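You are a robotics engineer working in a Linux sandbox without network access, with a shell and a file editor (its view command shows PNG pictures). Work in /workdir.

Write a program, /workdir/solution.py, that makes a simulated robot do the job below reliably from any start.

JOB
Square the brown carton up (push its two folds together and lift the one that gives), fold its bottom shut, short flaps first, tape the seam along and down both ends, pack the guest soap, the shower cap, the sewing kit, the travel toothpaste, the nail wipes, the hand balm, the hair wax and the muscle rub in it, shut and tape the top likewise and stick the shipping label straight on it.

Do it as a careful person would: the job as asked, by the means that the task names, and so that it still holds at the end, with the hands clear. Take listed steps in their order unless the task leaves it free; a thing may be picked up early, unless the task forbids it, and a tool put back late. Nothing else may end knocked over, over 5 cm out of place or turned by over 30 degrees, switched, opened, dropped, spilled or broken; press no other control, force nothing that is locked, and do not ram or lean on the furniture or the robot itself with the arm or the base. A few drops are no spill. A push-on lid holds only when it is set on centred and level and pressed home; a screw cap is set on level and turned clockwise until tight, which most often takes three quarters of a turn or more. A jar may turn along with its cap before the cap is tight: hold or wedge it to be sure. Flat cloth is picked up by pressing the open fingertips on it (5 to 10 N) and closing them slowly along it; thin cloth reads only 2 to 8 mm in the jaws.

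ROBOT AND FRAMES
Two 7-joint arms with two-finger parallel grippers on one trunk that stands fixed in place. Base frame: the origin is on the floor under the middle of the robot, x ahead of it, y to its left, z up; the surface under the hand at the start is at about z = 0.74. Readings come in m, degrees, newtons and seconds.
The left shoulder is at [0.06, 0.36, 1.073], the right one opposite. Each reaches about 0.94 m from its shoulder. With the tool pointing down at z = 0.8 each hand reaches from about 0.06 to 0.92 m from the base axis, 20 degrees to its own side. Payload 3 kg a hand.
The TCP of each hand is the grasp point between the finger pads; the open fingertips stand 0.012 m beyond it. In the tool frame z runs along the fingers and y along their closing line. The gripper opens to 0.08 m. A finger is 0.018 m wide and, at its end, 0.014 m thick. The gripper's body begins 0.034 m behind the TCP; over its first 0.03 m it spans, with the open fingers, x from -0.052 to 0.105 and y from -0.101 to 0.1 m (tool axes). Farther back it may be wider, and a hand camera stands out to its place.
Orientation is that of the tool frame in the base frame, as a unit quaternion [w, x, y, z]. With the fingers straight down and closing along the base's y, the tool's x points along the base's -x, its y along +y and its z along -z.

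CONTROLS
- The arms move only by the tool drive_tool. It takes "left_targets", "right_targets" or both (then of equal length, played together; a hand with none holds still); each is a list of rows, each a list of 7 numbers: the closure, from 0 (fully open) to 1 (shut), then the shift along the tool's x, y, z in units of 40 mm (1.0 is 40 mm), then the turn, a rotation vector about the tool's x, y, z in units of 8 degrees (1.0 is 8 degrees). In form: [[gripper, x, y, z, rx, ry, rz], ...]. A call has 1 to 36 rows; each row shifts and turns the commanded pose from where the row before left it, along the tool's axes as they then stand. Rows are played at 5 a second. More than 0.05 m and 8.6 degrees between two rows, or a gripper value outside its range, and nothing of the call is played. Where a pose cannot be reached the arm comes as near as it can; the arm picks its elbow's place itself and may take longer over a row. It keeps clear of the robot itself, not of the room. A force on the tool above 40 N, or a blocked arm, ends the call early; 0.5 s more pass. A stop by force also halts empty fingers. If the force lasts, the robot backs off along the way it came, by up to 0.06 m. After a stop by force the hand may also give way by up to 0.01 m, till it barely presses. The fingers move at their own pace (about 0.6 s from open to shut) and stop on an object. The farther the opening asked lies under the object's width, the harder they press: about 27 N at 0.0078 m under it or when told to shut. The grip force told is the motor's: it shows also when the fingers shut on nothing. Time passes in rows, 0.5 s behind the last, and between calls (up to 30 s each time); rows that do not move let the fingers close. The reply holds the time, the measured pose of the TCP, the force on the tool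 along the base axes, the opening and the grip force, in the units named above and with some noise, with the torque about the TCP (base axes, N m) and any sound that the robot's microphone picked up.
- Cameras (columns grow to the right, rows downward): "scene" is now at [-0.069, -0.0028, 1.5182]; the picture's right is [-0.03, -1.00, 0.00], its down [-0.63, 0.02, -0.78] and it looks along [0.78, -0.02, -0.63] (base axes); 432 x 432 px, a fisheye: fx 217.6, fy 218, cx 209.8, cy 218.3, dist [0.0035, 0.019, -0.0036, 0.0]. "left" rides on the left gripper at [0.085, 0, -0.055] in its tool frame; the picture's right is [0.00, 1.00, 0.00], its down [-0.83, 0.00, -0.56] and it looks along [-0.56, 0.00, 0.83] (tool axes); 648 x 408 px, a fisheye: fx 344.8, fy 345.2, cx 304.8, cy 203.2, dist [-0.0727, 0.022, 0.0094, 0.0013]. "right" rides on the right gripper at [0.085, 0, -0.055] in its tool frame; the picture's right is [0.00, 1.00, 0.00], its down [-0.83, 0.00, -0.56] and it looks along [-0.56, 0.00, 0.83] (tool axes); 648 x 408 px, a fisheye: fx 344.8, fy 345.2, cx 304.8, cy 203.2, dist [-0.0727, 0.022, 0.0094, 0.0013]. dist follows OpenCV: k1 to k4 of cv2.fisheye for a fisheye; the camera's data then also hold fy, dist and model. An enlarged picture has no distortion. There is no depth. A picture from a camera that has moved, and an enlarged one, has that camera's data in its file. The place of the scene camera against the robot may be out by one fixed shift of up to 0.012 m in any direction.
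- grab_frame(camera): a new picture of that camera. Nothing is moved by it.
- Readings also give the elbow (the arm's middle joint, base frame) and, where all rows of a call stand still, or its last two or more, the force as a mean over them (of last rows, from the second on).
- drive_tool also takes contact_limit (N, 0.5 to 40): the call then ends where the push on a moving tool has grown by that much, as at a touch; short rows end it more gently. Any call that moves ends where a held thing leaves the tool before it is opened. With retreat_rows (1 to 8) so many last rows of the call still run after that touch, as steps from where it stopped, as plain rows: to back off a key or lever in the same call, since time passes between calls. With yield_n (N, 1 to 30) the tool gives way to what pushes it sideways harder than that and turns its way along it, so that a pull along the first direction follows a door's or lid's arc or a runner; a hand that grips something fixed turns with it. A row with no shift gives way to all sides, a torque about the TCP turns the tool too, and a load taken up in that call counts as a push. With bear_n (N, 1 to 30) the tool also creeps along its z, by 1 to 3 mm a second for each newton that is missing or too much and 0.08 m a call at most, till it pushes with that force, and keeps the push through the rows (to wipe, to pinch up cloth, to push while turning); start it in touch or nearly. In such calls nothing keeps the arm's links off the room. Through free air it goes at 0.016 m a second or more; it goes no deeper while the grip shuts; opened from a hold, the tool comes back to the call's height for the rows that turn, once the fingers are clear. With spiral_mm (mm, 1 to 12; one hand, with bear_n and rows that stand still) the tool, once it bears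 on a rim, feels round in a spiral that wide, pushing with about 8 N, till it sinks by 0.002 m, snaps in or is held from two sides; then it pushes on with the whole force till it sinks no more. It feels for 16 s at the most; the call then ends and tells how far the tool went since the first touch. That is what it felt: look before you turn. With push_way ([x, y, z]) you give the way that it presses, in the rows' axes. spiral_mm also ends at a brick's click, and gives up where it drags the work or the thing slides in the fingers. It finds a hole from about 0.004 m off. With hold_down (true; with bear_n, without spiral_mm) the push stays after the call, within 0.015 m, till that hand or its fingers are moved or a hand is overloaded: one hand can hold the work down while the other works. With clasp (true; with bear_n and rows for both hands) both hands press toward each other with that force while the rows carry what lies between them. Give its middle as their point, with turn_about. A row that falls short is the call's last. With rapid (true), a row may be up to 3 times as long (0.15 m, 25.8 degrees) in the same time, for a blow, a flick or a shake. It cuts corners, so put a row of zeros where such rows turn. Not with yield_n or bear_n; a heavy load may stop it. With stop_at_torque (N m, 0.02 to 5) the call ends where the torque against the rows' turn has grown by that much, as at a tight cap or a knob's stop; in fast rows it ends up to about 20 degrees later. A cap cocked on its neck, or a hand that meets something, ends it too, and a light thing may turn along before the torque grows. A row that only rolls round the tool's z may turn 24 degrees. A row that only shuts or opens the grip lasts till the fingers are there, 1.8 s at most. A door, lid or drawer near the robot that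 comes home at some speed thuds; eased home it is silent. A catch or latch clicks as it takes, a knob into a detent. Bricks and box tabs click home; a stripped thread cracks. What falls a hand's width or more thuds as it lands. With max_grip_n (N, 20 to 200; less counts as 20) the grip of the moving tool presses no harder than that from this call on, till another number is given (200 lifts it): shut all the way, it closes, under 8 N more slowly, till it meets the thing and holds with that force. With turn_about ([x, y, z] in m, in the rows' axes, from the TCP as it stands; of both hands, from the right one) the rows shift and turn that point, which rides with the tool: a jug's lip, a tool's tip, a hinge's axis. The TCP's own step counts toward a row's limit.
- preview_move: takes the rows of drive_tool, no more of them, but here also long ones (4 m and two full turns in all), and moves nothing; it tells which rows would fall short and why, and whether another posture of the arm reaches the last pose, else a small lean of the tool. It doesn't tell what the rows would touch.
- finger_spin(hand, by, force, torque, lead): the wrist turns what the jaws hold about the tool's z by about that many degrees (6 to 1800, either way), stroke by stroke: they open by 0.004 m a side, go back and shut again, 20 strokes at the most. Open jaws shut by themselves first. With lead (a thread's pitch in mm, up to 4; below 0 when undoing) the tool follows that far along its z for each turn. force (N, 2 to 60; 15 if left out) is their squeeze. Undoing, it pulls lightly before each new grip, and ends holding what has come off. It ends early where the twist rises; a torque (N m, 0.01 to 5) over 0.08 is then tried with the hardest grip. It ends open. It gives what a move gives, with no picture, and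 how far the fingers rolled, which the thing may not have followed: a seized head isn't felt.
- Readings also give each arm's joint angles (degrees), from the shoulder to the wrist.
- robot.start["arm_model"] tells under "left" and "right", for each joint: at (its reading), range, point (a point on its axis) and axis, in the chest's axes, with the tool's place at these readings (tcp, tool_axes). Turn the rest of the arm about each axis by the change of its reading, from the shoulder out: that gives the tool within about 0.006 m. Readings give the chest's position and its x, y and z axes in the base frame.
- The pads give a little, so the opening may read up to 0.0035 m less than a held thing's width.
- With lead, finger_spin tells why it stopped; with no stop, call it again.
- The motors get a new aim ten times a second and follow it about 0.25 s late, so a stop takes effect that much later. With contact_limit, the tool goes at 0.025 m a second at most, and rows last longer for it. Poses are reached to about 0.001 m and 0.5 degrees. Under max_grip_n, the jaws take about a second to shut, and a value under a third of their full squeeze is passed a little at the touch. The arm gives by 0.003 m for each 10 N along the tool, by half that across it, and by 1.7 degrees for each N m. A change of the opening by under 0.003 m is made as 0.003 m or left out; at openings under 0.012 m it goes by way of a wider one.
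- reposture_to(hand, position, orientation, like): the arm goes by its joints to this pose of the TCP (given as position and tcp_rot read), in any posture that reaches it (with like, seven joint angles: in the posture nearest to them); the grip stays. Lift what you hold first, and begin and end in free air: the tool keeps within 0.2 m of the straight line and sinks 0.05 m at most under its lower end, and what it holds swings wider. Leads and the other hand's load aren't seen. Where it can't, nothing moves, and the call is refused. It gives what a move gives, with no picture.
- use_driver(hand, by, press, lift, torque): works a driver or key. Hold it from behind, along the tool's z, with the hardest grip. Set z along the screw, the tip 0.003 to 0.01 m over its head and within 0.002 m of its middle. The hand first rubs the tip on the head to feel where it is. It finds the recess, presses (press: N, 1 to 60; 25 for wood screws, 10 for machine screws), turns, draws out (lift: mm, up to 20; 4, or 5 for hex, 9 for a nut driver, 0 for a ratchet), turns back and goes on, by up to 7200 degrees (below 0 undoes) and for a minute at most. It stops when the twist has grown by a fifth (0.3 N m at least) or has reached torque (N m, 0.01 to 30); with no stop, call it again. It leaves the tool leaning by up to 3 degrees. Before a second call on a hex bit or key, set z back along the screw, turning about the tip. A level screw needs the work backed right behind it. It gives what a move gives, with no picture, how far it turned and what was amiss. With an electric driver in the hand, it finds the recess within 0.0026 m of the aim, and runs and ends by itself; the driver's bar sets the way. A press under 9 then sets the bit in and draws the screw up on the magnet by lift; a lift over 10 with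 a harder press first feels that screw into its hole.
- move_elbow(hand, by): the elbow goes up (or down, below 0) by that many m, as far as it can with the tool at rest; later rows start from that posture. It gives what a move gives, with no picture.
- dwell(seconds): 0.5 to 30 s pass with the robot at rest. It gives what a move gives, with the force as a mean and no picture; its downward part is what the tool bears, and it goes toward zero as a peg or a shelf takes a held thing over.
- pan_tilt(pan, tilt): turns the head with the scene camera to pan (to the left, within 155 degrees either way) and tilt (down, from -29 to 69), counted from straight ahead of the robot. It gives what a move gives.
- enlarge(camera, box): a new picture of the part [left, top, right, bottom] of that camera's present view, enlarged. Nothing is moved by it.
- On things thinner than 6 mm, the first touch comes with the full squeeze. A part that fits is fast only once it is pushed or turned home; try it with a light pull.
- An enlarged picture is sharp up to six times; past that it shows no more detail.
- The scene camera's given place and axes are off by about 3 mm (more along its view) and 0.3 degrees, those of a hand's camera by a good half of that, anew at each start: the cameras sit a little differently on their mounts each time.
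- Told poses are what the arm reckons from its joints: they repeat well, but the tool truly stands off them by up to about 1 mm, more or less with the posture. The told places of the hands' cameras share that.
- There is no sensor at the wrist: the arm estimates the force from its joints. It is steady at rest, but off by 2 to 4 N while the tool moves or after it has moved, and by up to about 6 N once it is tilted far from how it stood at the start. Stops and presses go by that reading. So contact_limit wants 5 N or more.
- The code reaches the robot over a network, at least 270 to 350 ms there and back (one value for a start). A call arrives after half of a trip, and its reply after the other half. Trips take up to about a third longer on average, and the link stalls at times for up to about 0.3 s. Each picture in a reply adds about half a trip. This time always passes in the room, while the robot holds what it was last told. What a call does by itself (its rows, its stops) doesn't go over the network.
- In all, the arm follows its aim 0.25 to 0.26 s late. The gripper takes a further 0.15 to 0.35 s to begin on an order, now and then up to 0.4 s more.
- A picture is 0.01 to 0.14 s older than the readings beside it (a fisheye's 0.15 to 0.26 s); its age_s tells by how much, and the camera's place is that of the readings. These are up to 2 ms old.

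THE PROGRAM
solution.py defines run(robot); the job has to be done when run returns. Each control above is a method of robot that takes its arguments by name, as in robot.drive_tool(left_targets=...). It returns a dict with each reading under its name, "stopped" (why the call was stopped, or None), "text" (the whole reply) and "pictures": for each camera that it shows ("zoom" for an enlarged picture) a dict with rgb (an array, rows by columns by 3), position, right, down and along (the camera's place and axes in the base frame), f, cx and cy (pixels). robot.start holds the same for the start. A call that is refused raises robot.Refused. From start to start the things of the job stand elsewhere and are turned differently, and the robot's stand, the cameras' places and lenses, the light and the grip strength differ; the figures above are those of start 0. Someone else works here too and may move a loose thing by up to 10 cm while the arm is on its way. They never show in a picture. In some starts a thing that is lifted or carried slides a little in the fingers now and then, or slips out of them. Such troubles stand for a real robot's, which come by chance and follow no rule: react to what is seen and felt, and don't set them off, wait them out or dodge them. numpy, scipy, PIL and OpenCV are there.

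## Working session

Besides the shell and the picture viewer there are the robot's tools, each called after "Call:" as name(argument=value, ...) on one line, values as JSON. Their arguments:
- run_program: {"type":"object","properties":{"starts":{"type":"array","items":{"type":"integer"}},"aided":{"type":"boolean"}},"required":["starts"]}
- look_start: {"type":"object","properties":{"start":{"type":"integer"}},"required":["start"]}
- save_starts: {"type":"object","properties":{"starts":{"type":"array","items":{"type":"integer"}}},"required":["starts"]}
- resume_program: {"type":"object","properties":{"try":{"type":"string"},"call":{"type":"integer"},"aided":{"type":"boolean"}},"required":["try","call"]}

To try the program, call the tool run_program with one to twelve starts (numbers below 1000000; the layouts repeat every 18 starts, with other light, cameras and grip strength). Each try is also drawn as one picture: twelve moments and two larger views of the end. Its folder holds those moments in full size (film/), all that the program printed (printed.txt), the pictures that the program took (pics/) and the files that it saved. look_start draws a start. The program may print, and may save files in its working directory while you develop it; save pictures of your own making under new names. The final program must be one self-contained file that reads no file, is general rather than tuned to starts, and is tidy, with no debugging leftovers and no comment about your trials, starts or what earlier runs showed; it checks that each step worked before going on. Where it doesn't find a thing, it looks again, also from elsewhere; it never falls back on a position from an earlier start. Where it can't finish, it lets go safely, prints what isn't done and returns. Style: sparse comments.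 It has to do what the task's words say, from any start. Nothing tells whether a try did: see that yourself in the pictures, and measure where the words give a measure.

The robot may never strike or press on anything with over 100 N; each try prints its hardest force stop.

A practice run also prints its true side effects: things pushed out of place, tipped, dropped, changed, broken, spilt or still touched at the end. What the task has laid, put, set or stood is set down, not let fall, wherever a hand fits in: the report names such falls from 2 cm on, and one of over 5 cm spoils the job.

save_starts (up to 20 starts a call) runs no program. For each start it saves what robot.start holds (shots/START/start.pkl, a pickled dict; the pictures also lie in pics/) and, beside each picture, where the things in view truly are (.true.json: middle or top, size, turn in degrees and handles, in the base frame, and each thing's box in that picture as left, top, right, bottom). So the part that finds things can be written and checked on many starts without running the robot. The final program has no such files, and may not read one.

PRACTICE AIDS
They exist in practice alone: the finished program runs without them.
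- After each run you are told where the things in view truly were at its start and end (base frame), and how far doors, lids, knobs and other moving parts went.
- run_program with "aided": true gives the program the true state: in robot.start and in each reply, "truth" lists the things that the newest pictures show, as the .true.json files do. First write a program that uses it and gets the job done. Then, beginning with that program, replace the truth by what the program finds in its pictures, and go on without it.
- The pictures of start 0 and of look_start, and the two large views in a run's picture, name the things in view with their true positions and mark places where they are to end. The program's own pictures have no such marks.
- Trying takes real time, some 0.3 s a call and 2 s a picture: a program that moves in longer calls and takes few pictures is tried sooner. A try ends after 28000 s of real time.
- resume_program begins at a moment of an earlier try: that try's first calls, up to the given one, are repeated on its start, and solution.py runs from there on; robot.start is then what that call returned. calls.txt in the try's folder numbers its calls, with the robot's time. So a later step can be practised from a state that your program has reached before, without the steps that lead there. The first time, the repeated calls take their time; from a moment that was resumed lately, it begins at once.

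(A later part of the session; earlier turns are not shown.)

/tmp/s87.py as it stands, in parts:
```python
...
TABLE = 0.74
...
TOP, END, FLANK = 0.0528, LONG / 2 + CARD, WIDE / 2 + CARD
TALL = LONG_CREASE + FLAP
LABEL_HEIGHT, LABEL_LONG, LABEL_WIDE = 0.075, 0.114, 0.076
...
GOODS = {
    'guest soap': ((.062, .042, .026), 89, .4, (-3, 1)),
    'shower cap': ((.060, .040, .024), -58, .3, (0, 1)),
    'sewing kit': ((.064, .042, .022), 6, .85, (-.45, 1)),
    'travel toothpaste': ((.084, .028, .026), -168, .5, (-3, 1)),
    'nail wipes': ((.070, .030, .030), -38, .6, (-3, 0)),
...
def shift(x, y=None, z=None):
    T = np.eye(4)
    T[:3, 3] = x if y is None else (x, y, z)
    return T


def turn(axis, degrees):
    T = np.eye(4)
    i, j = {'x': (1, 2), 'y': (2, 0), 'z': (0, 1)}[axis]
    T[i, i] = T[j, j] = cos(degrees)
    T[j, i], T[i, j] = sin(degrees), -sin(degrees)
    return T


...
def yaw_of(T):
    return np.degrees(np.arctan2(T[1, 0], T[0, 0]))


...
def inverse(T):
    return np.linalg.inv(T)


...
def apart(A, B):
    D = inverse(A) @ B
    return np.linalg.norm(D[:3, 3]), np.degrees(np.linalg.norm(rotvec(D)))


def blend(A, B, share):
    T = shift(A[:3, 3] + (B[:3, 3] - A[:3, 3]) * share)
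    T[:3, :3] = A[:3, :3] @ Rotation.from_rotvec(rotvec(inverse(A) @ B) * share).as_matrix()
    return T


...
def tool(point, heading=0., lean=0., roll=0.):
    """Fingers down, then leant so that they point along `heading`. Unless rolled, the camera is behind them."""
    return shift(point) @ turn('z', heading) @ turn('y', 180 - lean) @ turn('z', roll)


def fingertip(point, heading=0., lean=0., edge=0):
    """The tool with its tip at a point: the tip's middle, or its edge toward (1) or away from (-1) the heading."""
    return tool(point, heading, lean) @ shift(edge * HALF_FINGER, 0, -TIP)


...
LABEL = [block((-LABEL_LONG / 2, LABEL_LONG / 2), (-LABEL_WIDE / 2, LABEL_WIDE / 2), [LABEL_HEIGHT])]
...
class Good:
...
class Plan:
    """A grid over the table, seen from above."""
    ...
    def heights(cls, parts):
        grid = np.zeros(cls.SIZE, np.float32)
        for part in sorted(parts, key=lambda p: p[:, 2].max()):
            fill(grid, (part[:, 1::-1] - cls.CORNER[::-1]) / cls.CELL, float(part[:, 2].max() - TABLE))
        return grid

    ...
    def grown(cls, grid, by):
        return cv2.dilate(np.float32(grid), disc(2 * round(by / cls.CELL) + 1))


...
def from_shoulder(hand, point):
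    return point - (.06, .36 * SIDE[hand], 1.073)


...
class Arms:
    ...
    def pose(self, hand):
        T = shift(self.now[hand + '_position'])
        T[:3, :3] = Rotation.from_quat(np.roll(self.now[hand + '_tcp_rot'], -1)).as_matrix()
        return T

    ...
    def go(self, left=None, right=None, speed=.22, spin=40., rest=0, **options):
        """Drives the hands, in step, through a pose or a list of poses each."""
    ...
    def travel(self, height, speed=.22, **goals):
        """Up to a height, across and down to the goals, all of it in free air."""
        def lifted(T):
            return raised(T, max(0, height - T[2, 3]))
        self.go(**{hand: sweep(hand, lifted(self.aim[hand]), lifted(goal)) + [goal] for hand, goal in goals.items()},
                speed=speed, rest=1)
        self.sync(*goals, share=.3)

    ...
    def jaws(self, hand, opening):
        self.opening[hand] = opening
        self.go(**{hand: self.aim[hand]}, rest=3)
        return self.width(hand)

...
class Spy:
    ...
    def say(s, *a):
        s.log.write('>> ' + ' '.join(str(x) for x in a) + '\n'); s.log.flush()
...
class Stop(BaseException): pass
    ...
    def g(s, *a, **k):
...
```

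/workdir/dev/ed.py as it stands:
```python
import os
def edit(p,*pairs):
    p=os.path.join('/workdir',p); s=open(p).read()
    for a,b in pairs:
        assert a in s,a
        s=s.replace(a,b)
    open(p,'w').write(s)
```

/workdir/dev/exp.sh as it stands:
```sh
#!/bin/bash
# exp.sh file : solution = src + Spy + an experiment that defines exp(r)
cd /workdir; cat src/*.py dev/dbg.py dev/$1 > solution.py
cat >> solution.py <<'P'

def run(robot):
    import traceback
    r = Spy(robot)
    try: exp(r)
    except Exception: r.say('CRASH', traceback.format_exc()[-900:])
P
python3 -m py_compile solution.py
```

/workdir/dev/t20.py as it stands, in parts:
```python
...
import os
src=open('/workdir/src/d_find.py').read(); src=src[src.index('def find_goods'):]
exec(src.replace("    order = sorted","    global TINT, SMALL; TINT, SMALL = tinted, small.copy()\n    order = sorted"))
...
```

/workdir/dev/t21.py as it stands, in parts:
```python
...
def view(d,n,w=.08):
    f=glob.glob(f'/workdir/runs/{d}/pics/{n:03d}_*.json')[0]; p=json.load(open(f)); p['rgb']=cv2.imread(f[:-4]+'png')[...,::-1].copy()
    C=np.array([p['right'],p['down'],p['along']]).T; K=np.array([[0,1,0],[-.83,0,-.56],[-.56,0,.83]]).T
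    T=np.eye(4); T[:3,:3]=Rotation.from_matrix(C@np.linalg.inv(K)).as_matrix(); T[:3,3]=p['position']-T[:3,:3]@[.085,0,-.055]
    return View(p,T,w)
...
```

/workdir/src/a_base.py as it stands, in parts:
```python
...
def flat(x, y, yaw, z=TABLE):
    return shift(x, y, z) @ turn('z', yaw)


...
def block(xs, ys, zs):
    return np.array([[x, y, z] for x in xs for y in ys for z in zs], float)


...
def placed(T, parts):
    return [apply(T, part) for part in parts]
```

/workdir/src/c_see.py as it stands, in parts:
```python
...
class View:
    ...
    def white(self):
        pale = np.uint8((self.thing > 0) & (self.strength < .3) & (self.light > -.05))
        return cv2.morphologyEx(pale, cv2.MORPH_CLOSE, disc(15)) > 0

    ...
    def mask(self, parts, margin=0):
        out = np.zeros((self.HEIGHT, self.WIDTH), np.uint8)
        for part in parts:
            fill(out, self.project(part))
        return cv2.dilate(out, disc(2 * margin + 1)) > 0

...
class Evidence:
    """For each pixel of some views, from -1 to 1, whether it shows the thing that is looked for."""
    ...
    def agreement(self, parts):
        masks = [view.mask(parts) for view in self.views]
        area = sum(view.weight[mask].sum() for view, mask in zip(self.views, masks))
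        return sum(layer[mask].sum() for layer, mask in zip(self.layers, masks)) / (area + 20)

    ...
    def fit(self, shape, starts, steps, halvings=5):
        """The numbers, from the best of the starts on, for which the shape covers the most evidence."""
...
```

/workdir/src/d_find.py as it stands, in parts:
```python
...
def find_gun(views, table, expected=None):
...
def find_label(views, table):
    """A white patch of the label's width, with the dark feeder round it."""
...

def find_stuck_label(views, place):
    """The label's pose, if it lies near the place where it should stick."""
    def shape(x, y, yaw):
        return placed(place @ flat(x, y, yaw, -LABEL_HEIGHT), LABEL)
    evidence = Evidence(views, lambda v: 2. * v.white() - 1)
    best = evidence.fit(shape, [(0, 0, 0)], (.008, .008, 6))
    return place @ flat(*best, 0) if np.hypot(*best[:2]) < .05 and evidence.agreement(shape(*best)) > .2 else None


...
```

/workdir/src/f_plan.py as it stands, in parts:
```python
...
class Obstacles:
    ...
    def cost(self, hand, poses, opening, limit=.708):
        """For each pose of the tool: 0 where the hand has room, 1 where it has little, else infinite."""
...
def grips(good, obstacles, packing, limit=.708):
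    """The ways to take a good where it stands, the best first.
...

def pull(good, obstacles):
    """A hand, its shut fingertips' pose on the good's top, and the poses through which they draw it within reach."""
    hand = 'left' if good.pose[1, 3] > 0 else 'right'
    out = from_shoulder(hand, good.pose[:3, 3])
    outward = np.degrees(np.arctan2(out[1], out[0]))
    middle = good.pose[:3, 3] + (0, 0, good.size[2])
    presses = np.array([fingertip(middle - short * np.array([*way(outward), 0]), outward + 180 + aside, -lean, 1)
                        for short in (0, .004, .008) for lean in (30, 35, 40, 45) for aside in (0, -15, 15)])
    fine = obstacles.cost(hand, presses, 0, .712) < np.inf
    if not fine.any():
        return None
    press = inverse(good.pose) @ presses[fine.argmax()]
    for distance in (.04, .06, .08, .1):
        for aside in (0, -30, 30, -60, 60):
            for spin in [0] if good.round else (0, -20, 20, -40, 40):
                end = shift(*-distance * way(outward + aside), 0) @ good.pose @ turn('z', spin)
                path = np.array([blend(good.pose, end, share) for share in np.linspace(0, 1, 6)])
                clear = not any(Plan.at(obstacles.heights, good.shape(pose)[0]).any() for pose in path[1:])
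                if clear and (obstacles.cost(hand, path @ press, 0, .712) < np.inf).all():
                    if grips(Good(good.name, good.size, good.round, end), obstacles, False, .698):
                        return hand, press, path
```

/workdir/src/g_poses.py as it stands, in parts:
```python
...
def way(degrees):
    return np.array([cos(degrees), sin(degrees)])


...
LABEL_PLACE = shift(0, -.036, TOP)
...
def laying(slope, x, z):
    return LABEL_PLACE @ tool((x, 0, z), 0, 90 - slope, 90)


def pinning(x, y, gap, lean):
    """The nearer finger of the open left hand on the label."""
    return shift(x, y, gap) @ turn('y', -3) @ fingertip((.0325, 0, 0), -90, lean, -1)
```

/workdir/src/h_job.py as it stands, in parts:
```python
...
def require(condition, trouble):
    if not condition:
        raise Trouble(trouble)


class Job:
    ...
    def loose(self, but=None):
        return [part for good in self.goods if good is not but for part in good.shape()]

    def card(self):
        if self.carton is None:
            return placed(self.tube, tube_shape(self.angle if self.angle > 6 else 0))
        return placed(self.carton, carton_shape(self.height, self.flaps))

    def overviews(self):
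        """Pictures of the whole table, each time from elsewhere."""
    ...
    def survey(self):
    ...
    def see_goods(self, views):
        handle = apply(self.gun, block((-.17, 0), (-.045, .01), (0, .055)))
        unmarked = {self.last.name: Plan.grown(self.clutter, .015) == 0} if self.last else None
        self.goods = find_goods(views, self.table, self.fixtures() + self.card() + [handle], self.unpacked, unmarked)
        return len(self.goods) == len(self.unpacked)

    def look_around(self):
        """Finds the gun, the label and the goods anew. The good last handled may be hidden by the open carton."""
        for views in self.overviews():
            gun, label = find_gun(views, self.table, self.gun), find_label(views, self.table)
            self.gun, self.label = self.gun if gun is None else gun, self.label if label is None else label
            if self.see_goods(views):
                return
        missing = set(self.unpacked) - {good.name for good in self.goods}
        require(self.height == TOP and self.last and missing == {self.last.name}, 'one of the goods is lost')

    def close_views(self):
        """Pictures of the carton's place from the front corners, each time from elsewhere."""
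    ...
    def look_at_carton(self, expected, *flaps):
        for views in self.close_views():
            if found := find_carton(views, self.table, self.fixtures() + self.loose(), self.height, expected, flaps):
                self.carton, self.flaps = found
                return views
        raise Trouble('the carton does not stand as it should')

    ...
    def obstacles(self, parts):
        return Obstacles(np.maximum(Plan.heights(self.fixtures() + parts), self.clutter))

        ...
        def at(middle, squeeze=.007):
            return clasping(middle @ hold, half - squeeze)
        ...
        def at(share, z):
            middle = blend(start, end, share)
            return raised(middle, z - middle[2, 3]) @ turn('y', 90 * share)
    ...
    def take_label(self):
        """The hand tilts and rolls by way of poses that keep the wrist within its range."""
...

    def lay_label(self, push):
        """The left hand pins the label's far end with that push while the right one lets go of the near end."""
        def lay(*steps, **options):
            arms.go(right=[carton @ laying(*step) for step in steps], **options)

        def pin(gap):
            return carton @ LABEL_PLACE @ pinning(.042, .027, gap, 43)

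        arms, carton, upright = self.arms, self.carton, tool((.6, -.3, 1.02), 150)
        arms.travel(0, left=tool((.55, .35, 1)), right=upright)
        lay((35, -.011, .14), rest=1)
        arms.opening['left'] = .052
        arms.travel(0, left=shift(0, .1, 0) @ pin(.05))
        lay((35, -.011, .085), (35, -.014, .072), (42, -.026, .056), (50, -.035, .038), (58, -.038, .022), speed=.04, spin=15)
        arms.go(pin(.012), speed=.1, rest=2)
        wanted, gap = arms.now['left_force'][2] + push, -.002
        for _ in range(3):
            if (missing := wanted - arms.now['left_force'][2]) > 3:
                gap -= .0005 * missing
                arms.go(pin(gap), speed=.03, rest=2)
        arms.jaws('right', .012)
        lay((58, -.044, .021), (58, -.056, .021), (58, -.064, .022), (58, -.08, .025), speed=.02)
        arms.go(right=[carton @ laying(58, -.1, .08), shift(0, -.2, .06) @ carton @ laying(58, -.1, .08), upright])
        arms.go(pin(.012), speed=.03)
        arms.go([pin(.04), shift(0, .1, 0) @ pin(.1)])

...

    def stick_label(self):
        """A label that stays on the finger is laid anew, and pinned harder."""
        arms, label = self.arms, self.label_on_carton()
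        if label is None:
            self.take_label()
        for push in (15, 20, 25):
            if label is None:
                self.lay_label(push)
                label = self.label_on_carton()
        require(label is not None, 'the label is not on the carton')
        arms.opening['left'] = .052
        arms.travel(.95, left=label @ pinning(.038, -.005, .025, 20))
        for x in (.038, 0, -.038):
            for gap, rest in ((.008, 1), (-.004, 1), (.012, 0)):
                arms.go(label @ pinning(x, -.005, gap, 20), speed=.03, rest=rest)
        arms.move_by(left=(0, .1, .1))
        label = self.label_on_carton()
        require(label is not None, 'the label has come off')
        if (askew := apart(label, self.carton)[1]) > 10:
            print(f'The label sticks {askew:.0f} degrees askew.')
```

View /tmp/a.png

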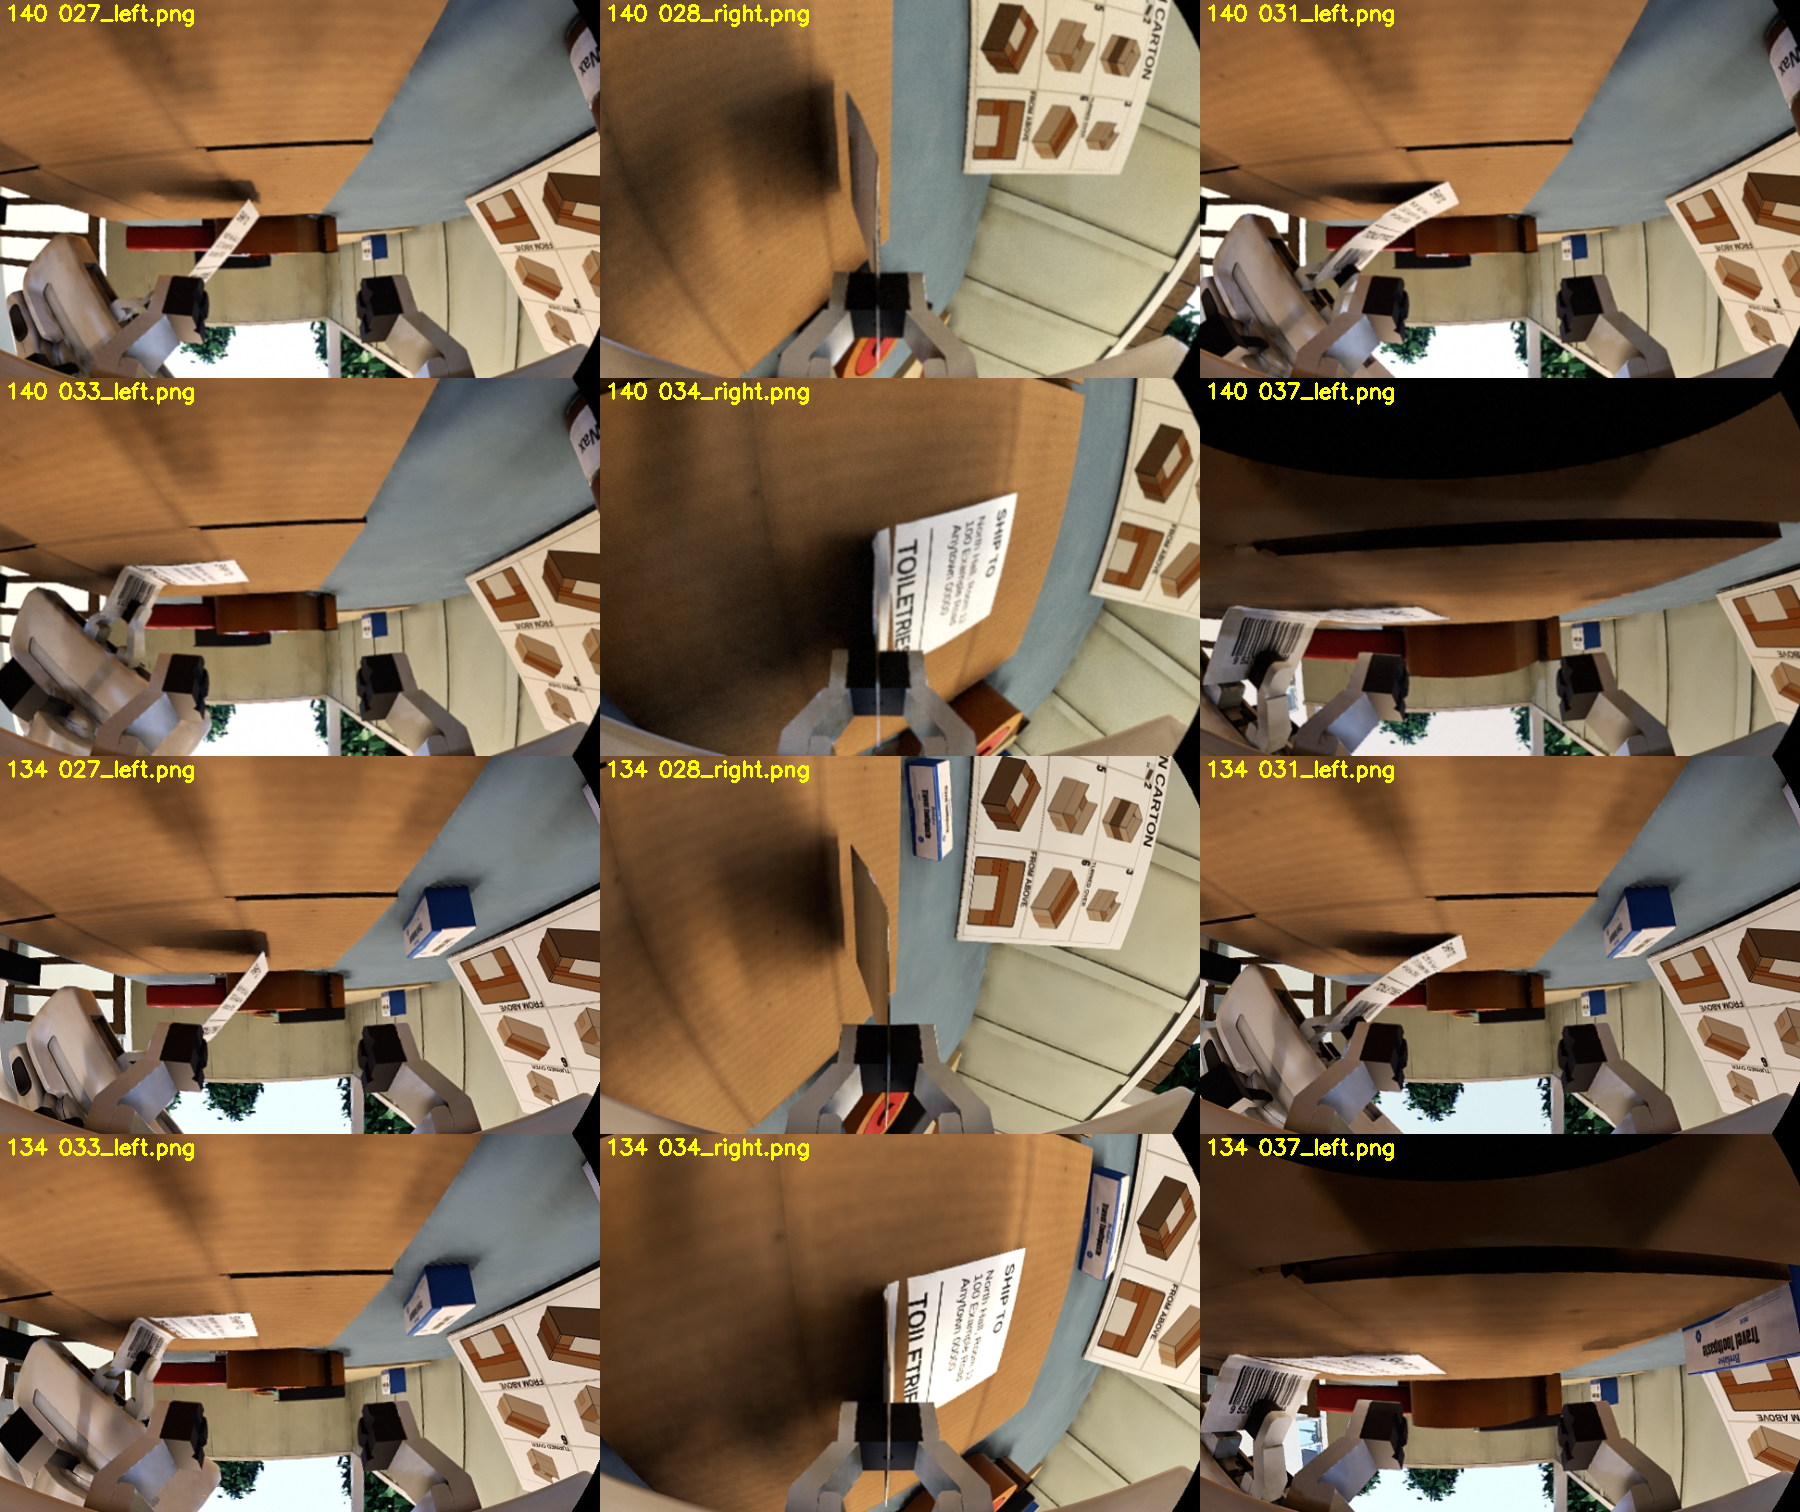

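```bash
cd /workdir; cp dev/solution_096.py solution.py; sed -n '/^class Evidence/,$p' src/c_see.py; grep -n -A10 '^GOODS' src/a_base.py; grep -n -A6 '^def fingertip' src/*.py; cat > dev/t23.py <<'E'
exec(open('/workdir/dev/t21.py').read().split("if __name__")[0])
for s,place in ((140,flat(.675,-.172,5.8125,.754)),(134,flat(.702,-.102,0,.754))):
    v=view(f'098_start{s}',34,0)
    ev=Evidence([v],lambda v:2.*v.white()-1)
    def shape(x,y,yaw): return placed(place@flat(x,y,yaw,0),[block((-.019,.057),(-.038,.038),[0])])
    b=ev.fit(shape,[(0,0,0)],(.008,.008,6)); print(s,np.round(b,4),ev.agreement(shape(*b)),ev.agreement(shape(0,0,0)))
    im=np.dstack([v.white()*255,v.mask(shape(*b))*120,v.seen*80]).astype(np.uint8); cv2.imwrite(f'/tmp/l{s}.png',im)
cv2.imwrite('/tmp/b.png',np.hstack([cv2.imread(f'/tmp/l{s}.png') for s in (140,134)]))
E
python3 dev/t23.py
```

```text
class Evidence:
    """For each pixel of some views, from -1 to 1, whether it shows the thing that is looked for."""

    def __init__(self, views, layer):
        self.views = views
        self.layers = [np.float32(layer(view) * view.weight) for view in views]

    def covered(self, parts):
        total = 0.
        for view, layer in zip(self.views, self.layers):
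            outlines = [view.project(part) for part in parts]
            corners = np.vstack(outlines)
            low, high = (np.int32(np.clip(c, 0, (view.WIDTH, view.HEIGHT))) for c in (corners.min(0), corners.max(0) + 2))
            if (high > low).all():
                mask = np.zeros((high - low)[::-1], np.uint8)
                for outline in outlines:
                    fill(mask, outline - low)
                total += cv2.mean(layer[low[1]:high[1], low[0]:high[0]], mask)[0] * cv2.countNonZero(mask)
        return total

    def agreement(self, parts):
        masks = [view.mask(parts) for view in self.views]
        area = sum(view.weight[mask].sum() for view, mask in zip(self.views, masks))
        return sum(layer[mask].sum() for layer, mask in zip(self.layers, masks)) / (area + 20)

    def explains(self, parts):
        share = self.covered(parts) / (sum(layer[layer > 0].sum() for layer in self.layers) + 20)
        return self.agreement(parts) > .45 and share > .5

    def fit(self, shape, starts, steps, halvings=5):
        """The numbers, from the best of the starts on, for which the shape covers the most evidence."""
        best = np.array(max(starts, key=lambda p: self.covered(shape(*p))), float)
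        score = self.covered(shape(*best))
        for level in range(halvings + 1):
            for _ in range(15):
                before = best
                for step in np.diag(steps) / 2 ** level:
                    for trial in (best + step, best - step):
                        if (value := self.covered(shape(*trial))) > score:
                            best, score = trial, value
                            break
                if best is before:
                    break
                while (value := self.covered(shape(*(trial := 2 * best - before)))) > score:
                    before, best, score = best, trial, value
        return best

    def locate(self, parts, x, y, yaws, step=.008):
        """Where a rigid thing stands on the table, and how well the pictures bear that out."""
        pose = flat(*self.fit(lambda *p: placed(flat(*p), parts), [(x, y, yaw) for yaw in yaws], (step, step, 6)))
        return pose, self.agreement(placed(pose, parts))


class Plan:
    """A grid over the table, seen from above."""
    CELL, CORNER, SIZE = .0025, np.array([.35, -.9]), (320, 640)
    POINTS = np.dstack([*(np.indices(SIZE) * CELL + CORNER[:, None, None]), np.full(SIZE, TABLE)])

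    @classmethod
    def of(cls, views, layer, height=0.):
        return np.array([view.sample(layer(view), cls.POINTS + (0, 0, height)) for view in views])

    @classmethod
    def peak(cls, grid, width):
        smooth = cv2.GaussianBlur(np.float32(grid), (0, 0), width / cls.CELL / 3)
        return (*cls.POINTS[np.unravel_index(smooth.argmax(), cls.SIZE)][:2], smooth.max())

    @classmethod
    def around(cls, x, y, radius):
        return np.linalg.norm(cls.POINTS[..., :2] - (x, y), axis=2) < radius

    @classmethod
    def heights(cls, parts):
        grid = np.zeros(cls.SIZE, np.float32)
        for part in sorted(parts, key=lambda p: p[:, 2].max()):
            fill(grid, (part[:, 1::-1] - cls.CORNER[::-1]) / cls.CELL, float(part[:, 2].max() - TABLE))
        return grid

    @classmethod
    def at(cls, grid, points):
        index = np.clip(np.rint((points[..., :2] - cls.CORNER) / cls.CELL), 0, np.array(cls.SIZE) - 1).astype(int)
        return grid[index[..., 0], index[..., 1]]

    @classmethod
    def depth(cls, region):
        return cv2.distanceTransform(np.uint8(region), cv2.DIST_L2, 5) * cls.CELL

    @classmethod
    def grown(cls, grid, by):
        return cv2.dilate(np.float32(grid), disc(2 * round(by / cls.CELL) + 1))
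24:GOODS = {
25-    'guest soap': ((.062, .042, .026), 89, .4, (-3, 1)),
26-    'shower cap': ((.060, .040, .024), -58, .3, (0, 1)),
27-    'sewing kit': ((.064, .042, .022), 6, .85, (-.45, 1)),
28-    'travel toothpaste': ((.084, .028, .026), -168, .5, (-3, 1)),
29-    'nail wipes': ((.070, .030, .030), -38, .6, (-3, 0)),
30-    'hand balm': ((.040, .040, .036), -107, .4, (-3, 1)),
31-    'hair wax': ((.040, .040, .036), -7, .45, (-3, -.25)),
32-    'muscle rub': ((.040, .040, .036), 143, .45, (-3, 1)),
33-}
34-# name: where in the carton its middle goes, and how far behind that the fingers hold it
src/a_base.py:115:def fingertip(point, heading=0., lean=0., edge=0):
src/a_base.py-116-    """The tool with its tip at a point: the tip's middle, or its edge toward (1) or away from (-1) the heading."""
src/a_base.py-117-    return tool(point, heading, lean) @ shift(edge * HALF_FINGER, 0, -TIP)
src/a_base.py-118-
src/a_base.py-119-
src/a_base.py-120-def both(path):
src/a_base.py-121-    return {hand: path(side) for hand, side in SIDE.items()}
140 [-0.0035  0.0028 -0.375 ] 0.87882596 0.83879423
134 [-0.0002  0.002   0.1875] 0.9123674 0.8927461
```

View /tmp/b.png

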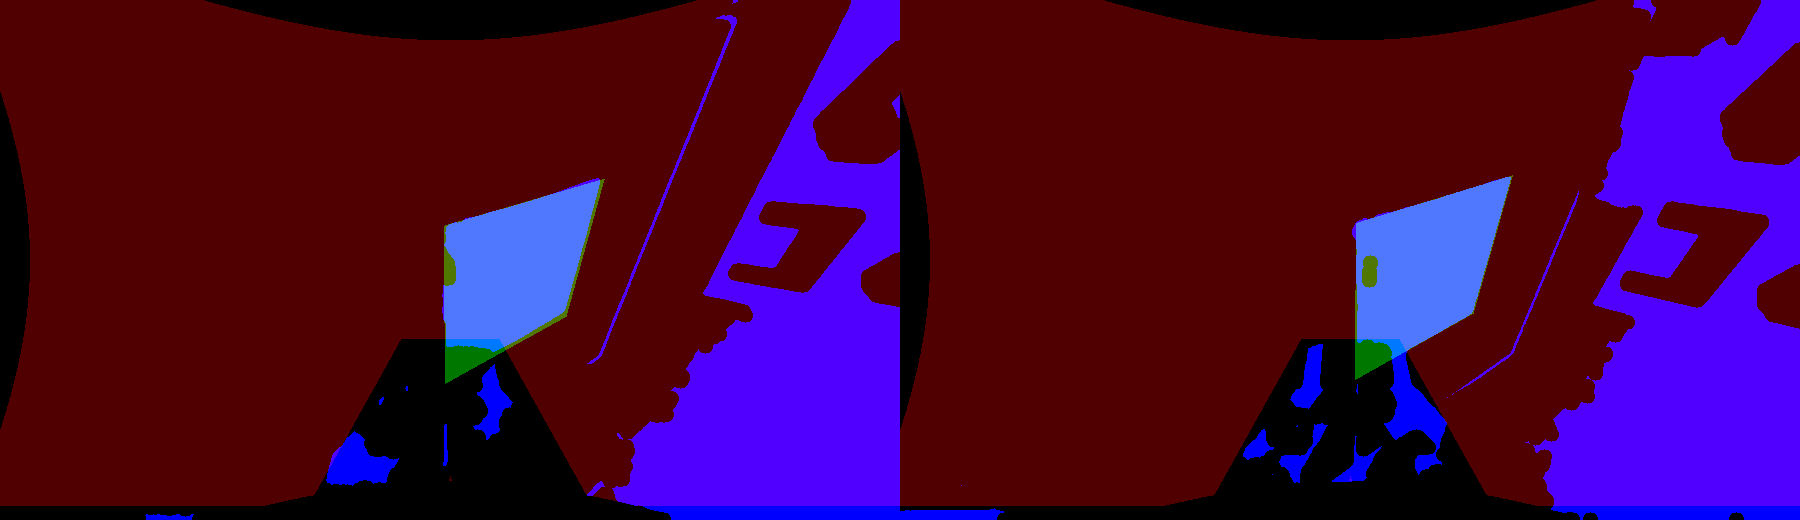

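```bash
cd /workdir; cp -r src dev/src_096; python3 - <<'E'
import sys; sys.path.insert(0,'dev')
from ed import edit
edit('src/d_find.py',
('''def find_stuck_label(views, place):
    """The label's pose, if it lies near the place where it should stick."""
    def shape(x, y, yaw):
        return placed(place @ flat(x, y, yaw, -LABEL_HEIGHT), LABEL)
''','''def find_laid_label(views, place, held=0.):
    """The label's pose, if it lies near the place where it should stick, but for a length still held up."""
    def shape(x, y, yaw):
        lying = block((held - LABEL_LONG / 2, LABEL_LONG / 2), (-LABEL_WIDE / 2, LABEL_WIDE / 2), [0])
        return placed(place @ flat(x, y, yaw, 0), [lying])
'''))
edit('src/g_poses.py',('return LABEL_PLACE @ tool((x, 0, z), 0, 90 - slope, 90)','return tool((x, 0, z), 0, 90 - slope, 90)'))
s=open('src/h_job.py').read()
a,b=s.index('    def lay_label(self, push):'),s.index('    def stick_label(self):')
s=s[:a]+'''    def lower_label(self):
        """Draws the held label's far part down onto the carton, anew if it is not seen flat and straight in its place.

        Tells where the hand's path lay, and where the label lies."""
        def lay(*steps, **options):
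            self.arms.go(right=[aim @ laying(*step) for step in steps], **options)

        aim = place = self.carton @ LABEL_PLACE
        for tries_left in (2, 1, 0):
            lay((35, .004, .14), (35, .004, .094), speed=.1, rest=2)
            lay((35, -.014, .072), (42, -.026, .056), (50, -.035, .038), (58, -.038, .022), speed=.04, spin=15, rest=1)
            label = find_laid_label([self.arms.view('right')], place, .038)
            if not tries_left or label is not None and (np.array(apart(label, place)) < (.01, 5)).all():
                return aim, place if label is None else label
            lay((50, -.035, .038), (42, -.026, .056), (35, -.014, .072), (35, -.011, .11), speed=.04, spin=15)
            if label is not None:
                aim = place @ inverse(label) @ aim

    def lay_label(self, push):
        """The left hand pins the label's far end with that push while the right one lets go of the near end."""
        def pin(gap, aside=0.):
            return label @ pinning(.042, .027 + aside, gap, 43)

        arms, label, upright = self.arms, self.carton @ LABEL_PLACE, tool((.6, -.3, 1.02), 150)
        arms.travel(0, left=tool((.55, .35, 1)), right=upright)
        arms.go(right=label @ laying(35, -.011, .14), rest=1)
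        arms.opening['left'] = .052
        arms.travel(0, left=pin(.05, .1))
        aim, label = self.lower_label()
        arms.go([pin(.03, .015), pin(.012)], speed=.1, rest=2)
        wanted, gap = arms.now['left_force'][2] + push, -.002
        for _ in range(3):
            if (missing := wanted - arms.now['left_force'][2]) > 3:
                gap -= .0005 * missing
                arms.go(pin(gap), speed=.03, rest=2)
        arms.jaws('right', .012)
        back = [aim @ laying(58, x, z) for x, z in ((-.044, .021), (-.056, .021), (-.064, .022), (-.08, .025), (-.1, .08))]
        arms.go(right=back[:-1], speed=.02)
        arms.go(right=[back[-1], shift(0, -.2, .06) @ back[-1], upright])
        arms.go(pin(.012), speed=.03)
        arms.go([pin(.04), pin(.1, .1)])

    def label_on_carton(self):
        views = self.look_at_carton(self.carton, self.flaps)
        return find_laid_label(views, self.carton @ LABEL_PLACE)

'''+s[b:]
open('src/h_job.py','w').write(s)
edit('src/h_job.py',
('''        """Finds the gun, the label and the goods anew. The good last handled may be hidden by the open carton."""
        for views in self.overviews():
            gun, label = find_gun(views, self.table, self.gun), find_label(views, self.table)
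            self.gun, self.label = self.gun if gun is None else gun, self.label if label is None else label
            if self.see_goods(views):
                return
        missing = set(self.unpacked) - {good.name for good in self.goods}
        require(self.height == TOP and self.last and missing == {self.last.name}, 'one of the goods is lost')
''','''        """Finds the gun, the label and the goods anew. The open carton may hide goods beside it, or the one last handled."""
        covered = Plan.grown(Plan.heights(self.card()), .05) * (self.height == TOP) > 0
        hidden = {good.name: good for good in self.goods if good is not self.last and Plan.at(covered, good.pose[:3, 3])}
        for views in self.overviews():
            gun, label = find_gun(views, self.table, self.gun), find_label(views, self.table)
            self.gun, self.label = self.gun if gun is None else gun, self.label if label is None else label
            if self.see_goods(views):
                return
        known = hidden | {good.name: good for good in self.goods}
        self.goods = [known[name] for name in self.unpacked if name in known]
        excused = {self.last.name} if self.height == TOP and self.last else set()
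        require(set(self.unpacked) - set(known) <= excused, 'one of the goods is lost')
'''))
s=open('src/f_plan.py').read()
a=s.index('def pull(good, obstacles):')
s=s[:a]+'''def pull(good, obstacles):
    """A hand, its shut fingertips' pose on the good's top, and the poses through which they draw it to where it can be taken."""
    hand = 'left' if good.pose[1, 3] > 0 else 'right'
    out = from_shoulder(hand, good.pose[:3, 3])
    outward = np.degrees(np.arctan2(out[1], out[0]))
    middle = good.pose[:3, 3] + (0, 0, good.size[2])
    reaching = [(short, lean, aside) for short in (0, .004, .008) for lean in (30, 35, 40, 45) for aside in (0, -15, 15)]
    upright = [[(0, 10, aside)] for aside in range(0, 360, 30)]
    for tries in (reaching, *upright):
        presses = np.array([fingertip(middle - short * np.array([*way(outward), 0]), outward + 180 + aside, -lean, 1)
                            for short, lean, aside in tries])
        fine = obstacles.cost(hand, presses, 0, .712) < np.inf
        if fine.any():
            press = inverse(good.pose) @ presses[fine.argmax()]
            for path in free_slides(good, obstacles, outward):
                end = Good(good.name, good.size, good.round, path[-1])
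                if (obstacles.cost(hand, path @ press, 0, .712) < np.inf).all() and grips(end, obstacles, False, .698):
                    return hand, press, path


def free_slides(good, obstacles, outward):
    for distance in (.04, .06, .08, .1):
        for aside in (0, -30, 30, -60, 60):
            for spin in [0] if good.round else (0, -20, 20, -40, 40):
                end = shift(*-distance * way(outward + aside), 0) @ good.pose @ turn('z', spin)
                path = np.array([blend(good.pose, end, share) for share in np.linspace(0, 1, 6)])
                if not any(Plan.at(obstacles.heights, good.shape(pose)[0]).any() for pose in path[1:]):
                    yield path
'''
open('src/f_plan.py','w').write(s)
E
cat > dev/t24.py <<'E'
exec(open('/workdir/dev/t21.py').read().split("if __name__")[0])
import time
d='097_start139'; V=[view(d,n) for n in (2,3,6,7)]
j=Job.__new__(Job); j.last=None; j.carton=None; j.height=TALL; j.flaps=np.zeros(4); j.unpacked=list(GOODS); j.goods=[]
j.overviews=lambda: iter([V]); j.survey(); j.look_around(); print('flat',len(j.goods))
j.carton=flat(.645,0,0,TABLE+TOP); j.height=TOP; j.flaps=np.array([0,0,-75,-75]); j.unpacked=list(GOODS)[2:]; j.goods=j.goods[2:]
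V=[view(d,n) for n in (271,272,274,275)]; j.look_around()
kit=j.goods[0]; now=j.obstacles(j.card()+j.loose(kit)); t=time.time(); p=pull(kit,now); print(time.time()-t)
if p:
    print(p[0],(kit.pose@p[1]).round(2),p[2][-1][:2,3],yaw_of(p[2][-1])); kit.pose=p[2][-1]; print('pack',len(grips(kit,now,True)),'move',len(grips(kit,now,False)))
j.carton=flat(.645,.136,0,TABLE+TOP); V=[view(d,n) for n in (287,288,290,291)]
for last in (None,'kit'):
    j.last=last and j.goods[0]; j.look_around(); print([(g.name,g.pose[:2,3].round(3).tolist()) for g in j.goods])
E
python3 dev/t24.py; grep -n 'LABEL\b' src/*.py | cut -c1-120
```

```text
flat 8
0.04825997352600098
right [[ 0.97 -0.19  0.17  0.74]
 [-0.19 -0.98 -0.03 -0.49]
 [ 0.17  0.   -0.98  0.78]
 [ 0.    0.    0.    1.  ]] [ 0.69522557 -0.48266587] 61.68750000000001
pack 0 move 2
[('sewing kit', [0.734, -0.491]), ('travel toothpaste', [0.79, 0.426]), ('nail wipes', [0.726, 0.488]), ('hand balm', [0.608, 0.326]), ('hair wax', [0.787, 0.33]), ('muscle rub', [0.686, 0.287])]
[('sewing kit', [0.734, -0.491]), ('travel toothpaste', [0.79, 0.426]), ('nail wipes', [0.726, 0.488]), ('hand balm', [0.608, 0.326]), ('hair wax', [0.787, 0.33]), ('muscle rub', [0.686, 0.287])]
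src/b_shapes.py:7:LABEL = [block((-LABEL_LONG / 2, LABEL_LONG / 2), (-LABEL_WIDE / 2, LABEL_WIDE / 2), [LABEL_HEIGHT])]
src/b_shapes.py:8:FEEDER = LABEL + [block((-.03, .08), (-.058, .058), (0, LABEL_HEIGHT))]
src/d_find.py:55:    pose, fit = Evidence(views, lambda v: 2. * v.white() - 1).locate(LABEL, x, y, range(-75, 90, 15))
```

```bash
cd /workdir; cat > dev/x18.py <<'E'
def exp(r):
    j=Job(r); a=j.arms; j.height=TOP
    j.survey()
    y=j.tube[1,3]; mode='skew' if y>0 else 'curl' if y>-.05 else 'normal'
    j.carton=carton=j.tube@shift(0,-.1,.0135-TOP); place=carton@LABEL_PLACE
    r.say(mode,'place',place[:3,3].round(3),yaw_of(carton))
    G=globals(); f0,l0,n0=G['find_laid_label'],G['laying'],G['find_label']; seen=[]
    def found(views,p,held=0.):
        out=f0(views,p,held); seen.append(out)
        r.say('fit',held,None if out is None else ((inverse(p)@out)[:2,3].round(4),round(yaw_of(inverse(p)@out),1)),a.now['right_force'],a.now['left_force']); return out
    G['find_laid_label']=found
    if mode=='skew': G['find_label']=lambda v,t: n0(v,t)@shift(-.045,0,0)@turn('z',-11)@shift(.045,0,0)
    if mode=='curl': G['laying']=lambda s,x,z: l0(s+(28*(s<40)*(z<.13)+16*(40<s<45)+8*(45<s<55))*(not seen),x+(.03*(z<.08)-.01*(.08<z<.13))*(not seen),z+.012*(.08<z<.13)*(not seen))
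    j.take_label(); j.lay_label(15)
    j.carton=None; j.spot=flat(*place[:2,3],0); found(next(j.close_views()),place)
    r.say('END')
E
dev/exp.sh x18.py
```

```text
(no output)
```

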